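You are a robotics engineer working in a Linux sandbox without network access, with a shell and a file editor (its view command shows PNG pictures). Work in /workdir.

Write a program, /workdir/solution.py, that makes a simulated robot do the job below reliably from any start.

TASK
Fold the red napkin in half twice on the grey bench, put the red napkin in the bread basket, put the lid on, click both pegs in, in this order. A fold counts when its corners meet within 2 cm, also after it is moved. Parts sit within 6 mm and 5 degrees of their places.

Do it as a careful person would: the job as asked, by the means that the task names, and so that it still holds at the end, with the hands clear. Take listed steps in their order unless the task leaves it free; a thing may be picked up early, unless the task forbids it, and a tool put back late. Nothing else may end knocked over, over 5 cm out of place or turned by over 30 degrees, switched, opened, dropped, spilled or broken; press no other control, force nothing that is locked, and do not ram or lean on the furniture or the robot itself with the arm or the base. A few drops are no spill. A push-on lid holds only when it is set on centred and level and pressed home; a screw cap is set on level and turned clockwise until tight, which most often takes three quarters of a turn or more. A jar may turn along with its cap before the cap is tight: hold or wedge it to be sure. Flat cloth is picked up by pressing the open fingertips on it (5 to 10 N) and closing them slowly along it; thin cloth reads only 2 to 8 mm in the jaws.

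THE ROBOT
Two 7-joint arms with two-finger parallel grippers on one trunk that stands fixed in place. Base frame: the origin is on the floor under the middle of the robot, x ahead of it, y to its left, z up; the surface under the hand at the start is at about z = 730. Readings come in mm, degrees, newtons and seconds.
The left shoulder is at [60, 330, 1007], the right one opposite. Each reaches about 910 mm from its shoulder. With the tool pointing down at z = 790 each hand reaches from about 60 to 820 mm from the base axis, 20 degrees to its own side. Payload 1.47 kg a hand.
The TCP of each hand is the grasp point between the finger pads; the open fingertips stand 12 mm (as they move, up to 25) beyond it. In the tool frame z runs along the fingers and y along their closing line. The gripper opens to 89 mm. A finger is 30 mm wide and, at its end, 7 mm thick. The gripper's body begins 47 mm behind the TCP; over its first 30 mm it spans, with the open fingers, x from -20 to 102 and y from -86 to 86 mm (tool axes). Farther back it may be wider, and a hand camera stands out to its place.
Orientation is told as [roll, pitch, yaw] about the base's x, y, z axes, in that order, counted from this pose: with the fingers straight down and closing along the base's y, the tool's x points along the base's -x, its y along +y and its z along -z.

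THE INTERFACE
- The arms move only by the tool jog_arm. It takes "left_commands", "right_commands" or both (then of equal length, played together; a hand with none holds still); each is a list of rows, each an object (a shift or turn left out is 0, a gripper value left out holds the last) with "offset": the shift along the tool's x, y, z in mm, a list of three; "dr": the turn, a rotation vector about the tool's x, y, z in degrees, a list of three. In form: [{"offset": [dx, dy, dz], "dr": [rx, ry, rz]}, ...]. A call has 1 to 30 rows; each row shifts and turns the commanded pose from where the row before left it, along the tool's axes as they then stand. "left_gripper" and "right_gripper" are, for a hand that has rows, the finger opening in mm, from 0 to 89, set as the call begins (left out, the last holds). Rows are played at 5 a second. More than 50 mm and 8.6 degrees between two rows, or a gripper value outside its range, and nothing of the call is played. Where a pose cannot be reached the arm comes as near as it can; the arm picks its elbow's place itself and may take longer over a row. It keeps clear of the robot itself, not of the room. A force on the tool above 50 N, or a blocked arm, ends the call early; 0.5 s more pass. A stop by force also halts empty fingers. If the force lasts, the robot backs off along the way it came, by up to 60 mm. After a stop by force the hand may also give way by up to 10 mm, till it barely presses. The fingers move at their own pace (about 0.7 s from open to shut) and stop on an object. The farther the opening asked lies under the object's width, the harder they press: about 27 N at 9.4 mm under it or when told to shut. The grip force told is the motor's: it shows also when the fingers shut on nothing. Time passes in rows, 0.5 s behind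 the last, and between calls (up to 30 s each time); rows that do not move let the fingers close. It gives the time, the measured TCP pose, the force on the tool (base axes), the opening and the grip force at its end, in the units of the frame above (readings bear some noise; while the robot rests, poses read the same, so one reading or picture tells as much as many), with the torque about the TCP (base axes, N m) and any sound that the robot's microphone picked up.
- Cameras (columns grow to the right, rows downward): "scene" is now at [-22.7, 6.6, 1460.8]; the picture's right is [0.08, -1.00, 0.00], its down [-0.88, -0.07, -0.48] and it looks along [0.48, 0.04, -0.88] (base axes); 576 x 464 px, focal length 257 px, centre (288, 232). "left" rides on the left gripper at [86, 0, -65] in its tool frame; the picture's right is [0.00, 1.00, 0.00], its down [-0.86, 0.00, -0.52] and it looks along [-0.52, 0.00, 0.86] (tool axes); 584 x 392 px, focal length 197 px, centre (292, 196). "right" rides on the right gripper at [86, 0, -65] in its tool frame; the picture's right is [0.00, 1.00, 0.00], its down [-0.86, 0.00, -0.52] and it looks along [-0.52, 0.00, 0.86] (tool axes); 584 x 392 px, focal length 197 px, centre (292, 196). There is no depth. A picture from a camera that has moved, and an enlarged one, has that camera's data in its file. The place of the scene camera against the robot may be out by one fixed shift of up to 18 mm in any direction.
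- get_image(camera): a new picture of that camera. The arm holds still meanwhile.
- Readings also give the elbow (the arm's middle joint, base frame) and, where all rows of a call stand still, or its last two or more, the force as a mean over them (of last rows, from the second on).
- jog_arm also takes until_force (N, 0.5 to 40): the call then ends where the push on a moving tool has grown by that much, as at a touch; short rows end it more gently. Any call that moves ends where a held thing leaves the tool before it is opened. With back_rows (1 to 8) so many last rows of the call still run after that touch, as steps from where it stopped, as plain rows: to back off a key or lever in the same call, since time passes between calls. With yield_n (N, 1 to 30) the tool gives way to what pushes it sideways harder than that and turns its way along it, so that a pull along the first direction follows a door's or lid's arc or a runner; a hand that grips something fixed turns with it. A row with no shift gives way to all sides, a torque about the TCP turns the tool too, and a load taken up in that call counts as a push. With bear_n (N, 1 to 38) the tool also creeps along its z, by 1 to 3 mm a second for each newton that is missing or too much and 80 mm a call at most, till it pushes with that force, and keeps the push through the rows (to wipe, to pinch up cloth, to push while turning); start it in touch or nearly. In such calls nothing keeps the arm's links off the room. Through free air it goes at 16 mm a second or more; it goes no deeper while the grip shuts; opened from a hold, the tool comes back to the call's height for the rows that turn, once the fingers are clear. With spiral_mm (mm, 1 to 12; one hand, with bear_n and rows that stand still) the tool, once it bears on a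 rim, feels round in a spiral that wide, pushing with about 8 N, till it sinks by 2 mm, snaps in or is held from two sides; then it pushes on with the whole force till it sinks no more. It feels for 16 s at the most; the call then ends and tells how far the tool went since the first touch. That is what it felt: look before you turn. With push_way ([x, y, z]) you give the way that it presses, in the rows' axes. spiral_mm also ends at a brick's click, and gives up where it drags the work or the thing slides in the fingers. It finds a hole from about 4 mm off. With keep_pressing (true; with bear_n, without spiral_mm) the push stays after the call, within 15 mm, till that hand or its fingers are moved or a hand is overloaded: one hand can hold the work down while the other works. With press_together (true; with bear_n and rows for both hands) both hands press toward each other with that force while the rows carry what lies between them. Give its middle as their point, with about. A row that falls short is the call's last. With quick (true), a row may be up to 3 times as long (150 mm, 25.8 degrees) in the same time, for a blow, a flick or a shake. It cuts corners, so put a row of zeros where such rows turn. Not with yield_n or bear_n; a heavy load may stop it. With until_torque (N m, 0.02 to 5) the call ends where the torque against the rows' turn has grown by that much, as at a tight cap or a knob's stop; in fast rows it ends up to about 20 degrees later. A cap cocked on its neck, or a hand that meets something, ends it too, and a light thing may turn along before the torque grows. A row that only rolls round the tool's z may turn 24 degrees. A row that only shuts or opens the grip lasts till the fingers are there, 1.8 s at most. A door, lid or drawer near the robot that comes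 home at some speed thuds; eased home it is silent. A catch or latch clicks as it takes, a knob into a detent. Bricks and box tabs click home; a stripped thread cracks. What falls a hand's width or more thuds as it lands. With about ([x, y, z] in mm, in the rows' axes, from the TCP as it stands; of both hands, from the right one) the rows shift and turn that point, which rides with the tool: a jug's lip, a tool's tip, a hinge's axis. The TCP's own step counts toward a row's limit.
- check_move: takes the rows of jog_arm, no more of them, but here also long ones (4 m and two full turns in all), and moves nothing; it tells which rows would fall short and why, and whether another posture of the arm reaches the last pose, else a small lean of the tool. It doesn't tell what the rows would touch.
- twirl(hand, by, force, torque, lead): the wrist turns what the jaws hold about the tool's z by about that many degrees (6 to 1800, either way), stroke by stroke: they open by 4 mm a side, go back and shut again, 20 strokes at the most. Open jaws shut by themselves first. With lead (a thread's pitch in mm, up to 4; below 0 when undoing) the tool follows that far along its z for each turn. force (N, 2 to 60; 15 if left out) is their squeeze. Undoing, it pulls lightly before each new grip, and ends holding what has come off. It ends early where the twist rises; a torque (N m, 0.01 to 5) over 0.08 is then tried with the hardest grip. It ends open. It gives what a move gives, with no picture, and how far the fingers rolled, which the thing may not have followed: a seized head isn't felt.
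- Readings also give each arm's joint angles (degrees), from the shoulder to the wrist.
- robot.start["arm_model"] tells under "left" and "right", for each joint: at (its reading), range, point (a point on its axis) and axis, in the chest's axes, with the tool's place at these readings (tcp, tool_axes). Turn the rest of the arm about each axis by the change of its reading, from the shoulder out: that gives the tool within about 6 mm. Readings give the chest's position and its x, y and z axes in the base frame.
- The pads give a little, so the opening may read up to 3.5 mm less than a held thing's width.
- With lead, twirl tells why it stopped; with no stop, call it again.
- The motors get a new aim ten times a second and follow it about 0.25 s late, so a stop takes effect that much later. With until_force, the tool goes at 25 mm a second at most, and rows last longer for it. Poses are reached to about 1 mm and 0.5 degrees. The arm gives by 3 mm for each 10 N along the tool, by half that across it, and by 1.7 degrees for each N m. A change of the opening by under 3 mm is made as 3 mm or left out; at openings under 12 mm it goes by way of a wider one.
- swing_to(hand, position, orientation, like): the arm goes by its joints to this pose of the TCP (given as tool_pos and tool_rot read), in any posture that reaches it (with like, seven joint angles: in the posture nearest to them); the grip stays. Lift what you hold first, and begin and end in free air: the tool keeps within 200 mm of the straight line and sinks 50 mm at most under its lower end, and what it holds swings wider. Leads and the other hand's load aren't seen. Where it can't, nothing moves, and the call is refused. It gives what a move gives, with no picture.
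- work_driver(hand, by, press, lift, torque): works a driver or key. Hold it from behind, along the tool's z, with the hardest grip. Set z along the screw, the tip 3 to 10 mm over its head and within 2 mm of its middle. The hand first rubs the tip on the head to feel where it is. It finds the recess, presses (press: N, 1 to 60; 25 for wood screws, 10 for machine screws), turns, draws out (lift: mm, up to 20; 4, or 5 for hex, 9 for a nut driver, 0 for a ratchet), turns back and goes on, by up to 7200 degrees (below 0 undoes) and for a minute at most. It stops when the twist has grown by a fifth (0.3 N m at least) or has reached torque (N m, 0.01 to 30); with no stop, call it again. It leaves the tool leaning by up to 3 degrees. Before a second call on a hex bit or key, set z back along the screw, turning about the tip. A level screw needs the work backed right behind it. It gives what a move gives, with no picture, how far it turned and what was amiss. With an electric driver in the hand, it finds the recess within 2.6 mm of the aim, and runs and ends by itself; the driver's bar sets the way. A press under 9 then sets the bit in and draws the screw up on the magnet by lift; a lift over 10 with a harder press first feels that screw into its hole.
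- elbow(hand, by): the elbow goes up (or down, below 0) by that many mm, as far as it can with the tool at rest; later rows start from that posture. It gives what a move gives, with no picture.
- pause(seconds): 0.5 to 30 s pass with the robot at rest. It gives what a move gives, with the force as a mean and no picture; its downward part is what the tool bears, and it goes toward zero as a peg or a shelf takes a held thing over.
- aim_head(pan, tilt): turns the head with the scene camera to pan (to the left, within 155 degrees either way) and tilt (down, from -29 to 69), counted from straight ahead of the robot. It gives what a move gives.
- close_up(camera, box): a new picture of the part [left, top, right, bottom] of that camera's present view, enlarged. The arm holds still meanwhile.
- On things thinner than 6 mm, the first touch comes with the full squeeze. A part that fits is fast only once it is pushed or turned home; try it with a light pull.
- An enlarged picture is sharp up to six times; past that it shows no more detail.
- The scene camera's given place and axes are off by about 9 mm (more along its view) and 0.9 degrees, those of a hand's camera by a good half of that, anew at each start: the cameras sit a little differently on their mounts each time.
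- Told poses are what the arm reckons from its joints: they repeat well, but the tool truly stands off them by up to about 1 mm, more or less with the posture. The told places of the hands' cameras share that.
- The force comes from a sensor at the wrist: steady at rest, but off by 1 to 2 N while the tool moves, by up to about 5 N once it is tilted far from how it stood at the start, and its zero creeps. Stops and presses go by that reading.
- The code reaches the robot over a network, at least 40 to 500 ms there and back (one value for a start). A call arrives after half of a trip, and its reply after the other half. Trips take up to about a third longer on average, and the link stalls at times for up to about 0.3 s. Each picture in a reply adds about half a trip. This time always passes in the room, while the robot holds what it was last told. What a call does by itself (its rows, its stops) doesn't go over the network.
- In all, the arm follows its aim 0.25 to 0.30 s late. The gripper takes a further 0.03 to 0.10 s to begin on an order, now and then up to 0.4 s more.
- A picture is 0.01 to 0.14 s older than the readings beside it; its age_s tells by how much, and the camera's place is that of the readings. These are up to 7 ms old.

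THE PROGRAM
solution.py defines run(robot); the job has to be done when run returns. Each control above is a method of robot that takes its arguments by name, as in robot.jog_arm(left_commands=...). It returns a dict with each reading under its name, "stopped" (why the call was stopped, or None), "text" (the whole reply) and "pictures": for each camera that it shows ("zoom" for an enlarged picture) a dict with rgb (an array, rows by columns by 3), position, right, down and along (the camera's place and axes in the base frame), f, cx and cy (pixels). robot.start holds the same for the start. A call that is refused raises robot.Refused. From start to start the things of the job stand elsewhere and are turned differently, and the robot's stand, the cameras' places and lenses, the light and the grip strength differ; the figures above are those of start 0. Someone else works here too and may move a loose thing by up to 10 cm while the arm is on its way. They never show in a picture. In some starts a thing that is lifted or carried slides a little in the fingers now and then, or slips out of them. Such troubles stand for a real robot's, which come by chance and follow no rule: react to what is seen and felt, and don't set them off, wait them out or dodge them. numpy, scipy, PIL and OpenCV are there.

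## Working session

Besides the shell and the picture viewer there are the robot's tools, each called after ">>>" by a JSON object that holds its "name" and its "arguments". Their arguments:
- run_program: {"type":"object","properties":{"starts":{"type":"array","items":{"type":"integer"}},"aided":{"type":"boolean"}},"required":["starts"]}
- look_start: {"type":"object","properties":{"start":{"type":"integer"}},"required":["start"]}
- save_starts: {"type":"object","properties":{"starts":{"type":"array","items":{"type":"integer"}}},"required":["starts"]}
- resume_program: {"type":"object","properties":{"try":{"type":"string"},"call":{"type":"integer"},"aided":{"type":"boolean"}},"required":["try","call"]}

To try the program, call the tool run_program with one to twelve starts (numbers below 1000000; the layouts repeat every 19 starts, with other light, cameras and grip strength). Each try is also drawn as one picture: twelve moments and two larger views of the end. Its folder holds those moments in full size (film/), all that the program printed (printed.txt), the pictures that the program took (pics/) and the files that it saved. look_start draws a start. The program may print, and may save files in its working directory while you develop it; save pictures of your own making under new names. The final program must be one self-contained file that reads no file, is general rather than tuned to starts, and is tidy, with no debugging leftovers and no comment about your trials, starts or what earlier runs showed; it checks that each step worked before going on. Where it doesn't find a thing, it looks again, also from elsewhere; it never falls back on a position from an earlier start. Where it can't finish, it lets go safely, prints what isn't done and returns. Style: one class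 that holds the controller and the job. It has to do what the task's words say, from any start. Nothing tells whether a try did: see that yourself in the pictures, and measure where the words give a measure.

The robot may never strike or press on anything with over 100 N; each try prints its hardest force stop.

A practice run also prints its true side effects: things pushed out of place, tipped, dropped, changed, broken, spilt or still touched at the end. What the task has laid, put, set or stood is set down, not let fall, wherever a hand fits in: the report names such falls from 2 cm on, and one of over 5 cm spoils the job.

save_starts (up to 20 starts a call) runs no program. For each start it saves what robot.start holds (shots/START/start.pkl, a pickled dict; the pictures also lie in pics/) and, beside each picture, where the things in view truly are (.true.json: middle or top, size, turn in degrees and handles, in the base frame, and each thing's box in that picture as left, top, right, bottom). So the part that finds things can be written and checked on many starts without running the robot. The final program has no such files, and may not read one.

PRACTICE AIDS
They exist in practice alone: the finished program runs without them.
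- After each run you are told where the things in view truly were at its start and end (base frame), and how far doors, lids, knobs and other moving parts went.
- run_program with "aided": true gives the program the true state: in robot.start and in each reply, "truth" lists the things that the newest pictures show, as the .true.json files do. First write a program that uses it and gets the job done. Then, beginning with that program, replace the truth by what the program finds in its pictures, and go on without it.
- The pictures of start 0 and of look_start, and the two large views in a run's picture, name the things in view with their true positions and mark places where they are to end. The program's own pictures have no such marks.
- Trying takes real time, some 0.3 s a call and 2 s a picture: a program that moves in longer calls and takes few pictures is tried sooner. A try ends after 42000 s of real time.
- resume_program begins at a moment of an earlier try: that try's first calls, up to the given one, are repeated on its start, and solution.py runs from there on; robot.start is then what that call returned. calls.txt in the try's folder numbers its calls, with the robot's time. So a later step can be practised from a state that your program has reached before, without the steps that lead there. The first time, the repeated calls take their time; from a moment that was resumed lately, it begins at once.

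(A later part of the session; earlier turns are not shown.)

```bash
cd /workdir; cat src/c_cloth.py; cat dev/mb.py dev/mc.py dev/m6.py dev/ed.py build.sh res.sh lg.sh
```

```text
# ---------------------------------------------------------------- reading the napkin

def map_napkin(view, grid, height=2.):
    """The napkin as a picture shows it, or None: mask, outline (anticlockwise), and redness (1: a red check)."""
    image, seen = top_view(view, grid, height)
    look = colours(image, seen)
    peg = morph(morph(look.peg, cv2.MORPH_OPEN, 6 / grid.step), cv2.MORPH_DILATE, 3 / grid.step)
    red = morph(morph(look.napkin & ~peg, cv2.MORPH_CLOSE, 6 / grid.step), cv2.MORPH_OPEN, 3 / grid.step)
    parts = blobs(red)
    if not parts or parts[0].sum() * grid.step ** 2 < 60 ** 2:
        return None
    redness = look.redness / np.percentile(look.redness[parts[0]], 80)
    mask = parts[0] | (morph(parts[0], cv2.MORPH_DILATE, 6 / grid.step) & (redness > .17) & (look.hue < .42) & ~peg)
    mask = ndimage.binary_fill_holes(morph(mask, cv2.MORPH_CLOSE, 5 / grid.step))
    border = max(cv2.findContours(mask.astype(np.uint8), cv2.RETR_EXTERNAL, cv2.CHAIN_APPROX_NONE)[0], key=len)
    line = ndimage.gaussian_filter1d(grid.origin + border[:, 0, ::-1] * grid.step, 2, axis=0, mode='wrap')
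    line = line if cv2.contourArea(line.astype(np.float32), True) > 0 else line[::-1]
    way = np.r_[0, np.cumsum(np.linalg.norm(np.diff(line, axis=0), axis=1))]
    outline = np.column_stack([np.interp(np.arange(0, way[-1]), way, line[:, k]) for k in (0, 1)])
    return SimpleNamespace(grid=grid, mask=mask, redness=redness, outline=outline, area=mask.sum() * grid.step ** 2,
                           image=image, seen_from=view.place, centre=at(grid.xy[mask].mean(0)), whole=seen[morph(mask, cv2.MORPH_DILATE, 3)].all()
                           and not (mask[[0, -1]].any() or mask[:, [0, -1]].any()))


def bends(outline, span):
    """By how many degrees an outline turns at each point, judged over span to either side (above 0: outward)."""
    before, after = outline - np.roll(outline, span, 0), np.roll(outline, -span, 0) - outline
    return wrap(np.degrees(np.arctan2(after[:, 1], after[:, 0]) - np.arctan2(before[:, 1], before[:, 0])))


def match_check(napkin, origin, way, side, offsets, turns, pattern):
    """Where a piece of the check pattern fits best near origin, its u along way and its v to that side.

    Gives the fit (1 at best), the origin and the way.
    """
    uv, wanted = pattern
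    ways = np.array([heading(bearing(way) + turn)[:2] for turn in turns])
    frames = np.stack([ways, side * ways[:, ::-1] * (-1, 1)], 1)
    shifts = np.array([(u, v) for u in offsets[0] for v in offsets[1]])
    values = sample(napkin.grid, napkin.redness, origin[:2] + (shifts[:, None] + uv) @ frames[:, None])
    values -= values.mean(-1, keepdims=True)
    fit = values @ unit(wanted - wanted.mean()) / (np.linalg.norm(values, axis=-1) + 1e-6)
    turn, shift = np.unravel_index(fit.argmax(), fit.shape)
    return float(fit.max()), at(origin[:2] + shifts[shift] @ frames[turn]), vec(*ways[turn], 0)


def check_pattern(u_range, v_range, corner):
    """Points around the first red check at the napkin's edge or corner, with their redness."""
    u, v = np.meshgrid(np.arange(*u_range, 1.), np.arange(*v_range, 1.), indexing='ij')
    redness = np.where((u % CHECK >= CHECK - STRIPE) | (v % CHECK >= CHECK - STRIPE), .3, 1.)
    redness[(v < 0) | (corner & (u < 0))] = .12
    redness = ndimage.gaussian_filter(redness, 1.5, mode='nearest')
    return np.column_stack([u[::2, ::2].ravel(), v[::2, ::2].ravel()]) + .5, redness[::2, ::2].ravel()


def cream_sign(napkin, origin, way, inward):
    """Above 0 if a cream stripe runs along the edge outside the red check at origin."""
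    line = origin + np.arange(5, 25, 2.)[:, None] * way
    band, bench, stripe = (vec(*(np.median(sample(napkin.grid, napkin.image[..., channel], line + depth * inward))
                                 for channel in range(3))) for depth in (-4, -12, 31))
    return float((band - bench) @ (stripe - bench) / max(norm(stripe - bench) ** 2, 1) - .42)


def find_corners(napkin):
    """The napkin's own corners that lie flat on the bare bench, best first.

    Each has its tip, the ways of its two edges and whether these are cream.
    """
    outline, pattern = napkin.outline, check_pattern((-5, 46), (-5, 46), True)
    bend = bends(outline, 24)
    corners = []
    for k in np.flatnonzero((bend == ndimage.maximum_filter1d(bend, 41, mode='wrap')) & (bend > 55) & (bend < 125)):
        tip = outline[k]
        middle = unit(outline[(k + 24) % len(outline)] - tip) + unit(outline[k - 24] - tip)
        fit, origin, way = match_check(napkin, tip, heading(bearing(middle) - 45), 1, [np.arange(-6, 8, 1.5)] * 2,
                                       range(-15, 16, 3), pattern)
        ways = [way, across(way)]
        cream = [cream_sign(napkin, origin, ways[j], ways[1 - j]) > 0 for j in (0, 1)]
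        tip = origin - STRIPE * (cream[0] * ways[1] + cream[1] * ways[0])
        corners.append(SimpleNamespace(fit=fit, tip=tip, origin=origin, ways=ways, cream=cream))
    return sorted(corners, key=lambda corner: -corner.fit)


def follow_edge(napkin, corner, j):
    """The checks along one edge of a corner, as far as that edge lies open.

    Each has its origin, a point on the edge, the ways along and inward, and how flat the napkin lies there (1 at best).
    """
    side, rim, inner = 1 - 2 * j, check_pattern((-14, 42), (-10, 22), False), check_pattern((-10, 38), (6, 66), False)
    origin, way, checks = corner.origin, corner.ways[j], []
    for _ in range(9):
        fit, origin, way = match_check(napkin, origin + CHECK * way, way, side, (np.arange(-9, 3.1, 1.5), np.arange(-9, 9.1, 1.5)),
                                       range(-30, 31, 5), rim)
        inward = side * across(way)
        if fit < .6 or sample(napkin.grid, napkin.mask.astype(float), [origin + 14 * way - 12 * inward])[0] > .5:
            break
        flat = match_check(napkin, origin, way, side, [np.arange(-3, 3.1, 1.5)] * 2, range(-12, 13, 3), inner)[0]
        point = origin + 14 * way - STRIPE * corner.cream[j] * inward
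        checks.append(SimpleNamespace(origin=origin, point=point, way=way, inward=inward, flat=flat))
    return checks


def make_hold(place, way, inward=None, corner=False):
    """A place to lift by, the way from it along the held edge to the other hand, and, on a true edge, the way inward."""
    return SimpleNamespace(place=at(place), way=unit(at(way) - at((0, 0))), inward=inward, corner=corner)


def find_holds(napkin, side=(0, 0, 0)):
    """Pairs of places to lift the napkin by, each with its merit.

    Best are the corners of a whole edge, then a corner and a far point of its edge, then any two ends of the heap.
    Places toward side are preferred.
    """
    def by_corner(corner, j):
        return make_hold(corner.tip, corner.ways[j], corner.ways[1 - j], True)

    corners = [corner for corner in find_corners(napkin) if corner.fit > .76]
    pairs = []
    for corner in corners:
        corner.edges = [follow_edge(napkin, corner, j) for j in (0, 1)]
        for j, checks in enumerate(corner.edges):
            for count, check in enumerate(checks, 1):
                merit = 12 + 7 * count - 2 * sum(other.flat < .45 for other in checks[:count]) + 110 * (min(check.flat, .65) - .5)
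                far = make_hold(check.point, -check.way, check.inward)
                pairs.append((merit + 40 * (corner.fit - .8), [by_corner(corner, j), far]))
    for k, a in enumerate(corners):
        for b in corners[:k]:
            ends = [[(norm(one.edges[j][-1].point - other.tip) if len(one.edges[j]) > 7 else 99,
                      -one.ways[j] @ (other.tip - one.tip), j) for j in (0, 1)] for one, other in ((a, b), (b, a))]
            joined, length = min(min(ends[0])[0], min(ends[1])[0]) < 45, norm(a.tip - b.tip)
            if length < NAPKIN + 12 and (joined or (sum(a.cream) + sum(b.cream)) % 2):
                i, j = (min(end, key=lambda edge: (edge[0] > 45, edge[1]))[2] for end in ends)
                whole = joined and max(len(a.edges[i]), len(b.edges[j])) == 9 and length > NAPKIN - 20
                pairs.append((20 + 15 * joined + 60 * whole + 20 * (a.fit + b.fit), [by_corner(a, i), by_corner(b, j)]))
    outline = napkin.outline
    bend = bends(outline, 30)
    ends = [outline[k] + 24 * across(unit(outline[(k + 30) % len(outline)] - outline[k - 30]))[:2]
            for k in np.flatnonzero((bend == ndimage.maximum_filter1d(bend, 51, mode='wrap')) & (bend > 15))]
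    for k, a in enumerate(ends):
        pairs += [(min(norm(a - b), 300) / 12, [make_hold(a, b - a), make_hold(b, a - b)]) for b in ends[:k]]
    return [(merit + ((a.place + b.place) / 2 - napkin.centre) @ side / 2, (a, b)) for merit, (a, b) in pairs
            if norm(a.place - b.place) > 105 + 20 * (a.corner + b.corner)]


def bounding_box(napkin, about):
    """The smallest rectangle around the napkin: its middle, the way of the side nearest to about, and the sizes along and across."""
    middle, sizes, turn = cv2.minAreaRect(napkin.outline.astype(np.float32))
    way = heading(about + wrap(turn - about, 90))
    return at(middle), way, sizes if abs(way @ heading(turn)) > .5 else sizes[::-1]


def find_middle_line(napkin):
    """If the napkin lies spread out: the line to fold it by, with an end for each hand and its way to the left.

    A cream stripe runs along the other middle line; stripe tells how far to the left of it.
    The corners with one cream edge are limp. The line runs so that none of them ends at the bottom of the stack.
    """
    centre, ahead, _ = bounding_box(napkin, 0)
    quarter = lambda corner: (np.sign((corner.tip - centre) @ ahead), np.sign((corner.tip - centre) @ across(ahead)))
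    corners = {quarter(corner): corner for corner in find_corners(napkin)[::-1] if corner.fit > .74}
    if abs(bearing(ahead)) > 25 or len(corners) < 4 or napkin.area < .965 * NAPKIN ** 2 or any(
            abs(norm(a.tip - b.tip) - NAPKIN / 2 * norm(vec(*p) - q)) > 13 for p, a in corners.items() for q, b in corners.items()):
        return None
    edges = [(corner, j, follow_edge(napkin, corner, j)) for corner in corners.values() for j in (0, 1)]
    cream = sum((-(cream_sign(napkin, check.origin, check.way, check.inward) + .45) * check.inward
                 for _, _, checks in edges for check in checks), np.zeros(3))
    cream_end = sum(np.sign(cream @ way) * way for way in (ahead, across(ahead)))
    if (cream @ ahead) * (cream @ across(ahead)) < 0:
        ahead = across(ahead)
    pattern, middles = check_pattern((-48, 42), (-6, 46), False), {hand: [] for hand in HANDS}
    for corner, j, checks in edges:
        if abs(corner.ways[j] @ ahead) > .7 and len(checks) >= 5:
            _, origin, way = match_check(napkin, checks[4].origin, checks[4].way, 1 - 2 * j,
                                         (np.arange(-3, 3.1, .5), np.arange(-3, 4.)), range(-4, 5), pattern)
            inward = (1 - 2 * j) * across(way)
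            middle = origin - STRIPE * ((way @ cream_end < 0) * way + (inward @ cream_end < 0) * inward)
            middles[HANDS[int(inward @ across(ahead) > 0)]].append(middle)
    if any(not found or norm(found[0] - found[-1]) > 7 for found in middles.values()):
        return None
    ends = {hand: np.mean(found, 0) for hand, found in middles.items()}
    way = unit(ends['left'] - ends['right'])
    return SimpleNamespace(ends=ends, way=way, stripe=-np.sign(cream_end @ way) * STRIPE / 2)


def find_stripe(napkin, place, way):
    """How far to the left of place the nearest cream stripe lies that runs along way."""
    offsets = np.arange(-1.5 * CHECK, 1.5 * CHECK)
    points = place + offsets[:, None, None] * across(way) + np.arange(-6, 20, 2.)[:, None] * way
    profile = sample(napkin.grid, napkin.redness, points).mean(1)
    return CHECK / (2 * np.pi) * float(np.angle(-profile @ np.exp(2j * np.pi * offsets / CHECK)))


def farthest(napkin, way):
    """The point of the napkin's outline that lies farthest that way."""
    return at(napkin.outline[np.argmax(napkin.outline @ way[:2])])


def box_corner(napkin, out):
    """The corner of the rectangle around the napkin that points along out."""
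    centre, way, sizes = bounding_box(napkin, bearing(out) - 45)
    return centre + (sizes[0] / 2 - 3) * way + (sizes[1] / 2 - 3) * across(way)


def find_dog_ear(napkin):
    """If the napkin lies spread out but for a corner that is folded back: the way out to that corner."""
    _, ahead, sizes = bounding_box(napkin, 0)
    if napkin.area < .95 * NAPKIN ** 2 or max(sizes) > NAPKIN + 25:
        return None
    good = [corner.tip for corner in find_corners(napkin) if corner.fit > .74]
    outs = [heading(bearing(ahead) + turn) for turn in (45, 135, 225, 315)]
    ears = [out for out in outs if all(norm(box_corner(napkin, out) - tip) > 25 for tip in good)]
    return max(ears, key=lambda out: (box_corner(napkin, out) - farthest(napkin, out)) @ out, default=None)


def corner_holds(napkin, out):
    """Both ways to lift the spread napkin by the corner that points along out and one next to it."""
    tip, pairs = box_corner(napkin, out), []
    for turn in (90, -90):
        other = box_corner(napkin, heading(bearing(out) + turn))
        inward = unit(napkin.centre - (tip + other) / 2)
        pairs.append((0, (make_hold(tip, other - tip, inward, True), make_hold(other, tip - other, inward, True))))
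    return pairs


def edge_middle(napkin, centre, out):
    """Where the way out from centre crosses the napkin's outline."""
    u, v = ((napkin.outline - centre[:2]) @ way[:2] for way in (out, across(out)))
    return centre + np.median(u[(abs(v) < 30) & (u > 0)]) * out


def fold_miss(napkin, open_way, folds):
    """About how far the corners of a napkin that is folded so many times lie from each other.

    Its open corners point along open_way: to either side of it after one fold, and to its left after two.
    Layers that are out of line widen the outline, and the checks tell where the top layer's corner lies in it.
    """
    centre, way, sizes = bounding_box(napkin, bearing(open_way))
    wanted = vec(NAPKIN / 2, NAPKIN / folds)
    if napkin.area < .86 * sizes[0] * sizes[1] or np.min(sizes - wanted) < -10:
        return np.inf
    pattern, misses = check_pattern((6, 74), (6, 74), False), [2 * norm(np.maximum(sizes - wanted - (5, 11 - 3 * folds), 0))]
    for side in (1, -1)[:3 - folds]:
        corner, out = centre + (sizes[0] * way + side * sizes[1] * across(way)) / 2, unit(way + side * across(way))
        fit, origin, _ = match_check(napkin, corner, -way, side, [np.arange(-3, 26, 1.5)] * 2, range(-9, 10, 3), pattern)
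        misses += [norm(origin - corner) - 4 + 100 * max(0, .7 - fit), (corner - farthest(napkin, out)) @ out - 3]
    return max(misses)
T0 = time.time()
def print(*a): log('RES PRINT', *a); builtins.print(*a)
class Enough(Exception): pass
JOB = None
def true_err(folds):
    t = truth(JOB, 'red napkin')
    if not t: return -1
    D = spatial.distance.squareform(spatial.distance.pdist(np.array(t[0]['own_corners'])))
    return np.sort(D, 1)[:, 1].max() if folds == 1 else D.max()
_fold_miss = fold_miss
def fold_miss(napkin, way, folds):
    m = _fold_miss(napkin, way, folds); kind = 'stowed' if getattr(JOB, '_in', 0) else ('half', 'quarter')[folds - 1]
    keep(JOB, kind, basket=JOB.basket, way=way); mark(JOB, kind + str(JOB.robot.n))
    log('RES ===', kind, 'true', int(true_err(folds)), 'seen', round(min(m, 99))); return m
_stowed = Job.stowed_miss
def _sm(job):
    job._in = 1
    try: return _stowed(job)
    finally: job._in = 0
Job.stowed_miss = _sm
_curl = Job.curl
def _cu(job, nap, out):
    t = truth(job, 'red napkin'); mark(job, 'flat%d' % job.robot.n); h = _curl(job, nap, out); keep(job, 'curl', out=out)
    if t:
        Q = np.array(t[0]['own_corners']); k = int(np.argmax(Q @ out)); log('RES === curl', 'c%d' % k, 'true', int(Q[k, 2] - 730), 'seen', round(h))
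    return h
Job.curl = _cu
_view_napkin = Job.view_napkin
def _vn(job):
    if time.time() - T0 > (LIMIT + 10 * (job.folds > 0)) * 60: raise Enough()
    nap = _view_napkin(job); keep(job, 'p%d' % job.passes + {'spread': '', None: 's'}[job.last] if not job.folds else 'f%d' % job.folds); return nap
Job.view_napkin = _vn
_spread = Job.spread
def _sp(job, nap, *a, **k):
    if k.get('top_only') or 'flip' in k: log('RES', 'TOP' if k.get('top_only') else 'FLIP' if k['flip'] else 'EAR')
    return _spread(job, nap, *a, **k)
Job.spread = _sp
_hanging = Job.hanging
def _hg(job):
    where(job, 'hanging'); _hanging(job)
Job.hanging = _hg
_move = Job.move
def _mv(job, *a, **k):
    import sys
    name = sys._getframe(1).f_code.co_name; r = _move(job, *a, **k)
    if name == 'scoop' and k == {'settle': 1}:
        tips(job, 'scoop'); log('RES === scoop', job.opening('right'), 'err', int(spatial.distance.pdist(own(job)).max()))
    return r
Job.move = _mv
_go = Job.go
def _pl(job, *a, **k):
    import sys
    name = sys._getframe(1).f_code.co_name; r = _go(job, *a, **k)
    if name == 'put_napkin':
        Q = own(job); log('RES === moved', int(spatial.distance.pdist(Q).max()) if Q is not None else -1)
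        rgb = job.robot.last['pictures']['scene']['rgb']; cv2.imwrite('moved_%d.png' % job.robot.n, np.asarray(rgb)[:, :, ::-1])
    return r
Job.go = _pl
_work = Job.work
def _wk(job, *a):
    ok = _work(job, *a); mark(job, 'part%d' % job.robot.n); log('RES part', ok, 'min', round((time.time() - T0) / 60))
    if ONLY_NAPKIN: raise Enough()
    return ok
Job.work = _wk

def slack(job, tag, origin, way):
    Q = own(job) - origin; u, v = Q @ way, Q @ across(way)
    pick = lambda limp, side: next((k for k in range(4) if k % 2 == limp and v[k] * side > 0), 0)
    T, B = (pick(0, 1), pick(1, -1)), (pick(1, 1), pick(0, -1))
    log('RES ===', tag, 'T', int(340 - v[T[0]] + v[T[1]]), int((v[T[0]] + v[T[1]]) / 2), 'B', int(340 - v[B[0]] + v[B[1]]), int((v[B[0]] + v[B[1]]) / 2),
        'top', truth(job, 'red napkin')[0]['top_z'] - 730, 'u', u[list(T + B)].astype(int).tolist())
_hold = Job.hold
def _hd(job, hands, *a, **k):
    import sys
    f = sys._getframe(1)
    if f.f_code.co_name != 'fold_again': return _hold(job, hands, *a, **k)
    fold, way = f.f_locals['fold'] + f.f_locals['middle'], f.f_locals['way']
    slack(job, 'drawn', fold, way); tips(job, 'open', ['left'])
    r = _hold(job, hands, *a, **k)
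    tips(job, 'ridge', ['left']); log('RES === ridge', job.opening('right'), job.opening('left')); slack(job, 'shut', fold, way)
    return r
Job.hold = _hd
_off = Job.off_middle
def _om(job, place, way):
    o = _off(job, place, way); keep(job, 'middle', way=way, tip=place); Q = own(job)
    log('RES === middle %.1f' % o, 'true %.1f' % ((Q - place) @ across(way)).mean()); return o
Job.off_middle = _om
LIMIT, ONLY_NAPKIN = 42, False
def main(job):
    global JOB
    JOB = job; job.run()
def sub(path, old, new, count=1):
    s = open(path).read(); assert s.count(old) >= 1, (path, old[:60]); open(path, 'w').write(s.replace(old, new, count))
def cut(path, start, end, new):
    s = open(path).read(); i = s.index(start); j = s.index(end, i) if end else len(s); open(path, 'w').write(s[:i] + new + s[j:])
G, H, B, C, D, E, F, J = ['/workdir/src/' + n + '.py' for n in 'a_geometry a_hand b_things c_cloth d_control e_rigid f_cloth g_job'.split()]
#!/bin/sh
cd /workdir; cat src/*.py dev/debug.py "$@" > solution.py; python3 -c "import ast;ast.parse(open('solution.py').read())"
#!/bin/bash
# res.sh RUN : one line a start
for d in runs/$1*; do echo -n "${d##*start}: "; grep "RES\|Error" $d/log.txt | grep -v "holds\|RES op\|cleared\|zone\|log(\|hanging\|RES half\|RES quarter\|RES stowed\|RES f[123]\|RES curl" | sed 's/RES //; s/call [0-9]* t [0-9]* sides.*open//; s/ top \([0-9]*\).0//; s/stopped in //; s/PRINT Trying again: /!/; s/=== //; s/call [0-9]* t [0-9]*//' | cut -c1-50 | tr -s ' ' | uniq | tr '\n' '|'; echo; done
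#!/bin/bash
# compact log: lg.sh DIR [from-pattern]
grep -v "^#[0-9]* [0-9.]* r[0-9.]* [a-z_/]* \(clos\|get_\)" $1/log.txt | sed 's/ J\[.*//; s/; the commanded pose.*//; s/stopped in row/row/; s/the force on the tool changed by as much as was asked/touch/; s/ r[0-9]*\.[0-9] / /; s/main\///; s/jog_ //; s/l\[ *-\?0\. *-\?0\.\] //' | tr -s ' ' | awk '/^ /{printf "%s", $0; next}{printf "\n%s", $0}' | cut -c1-${2:-230}
```

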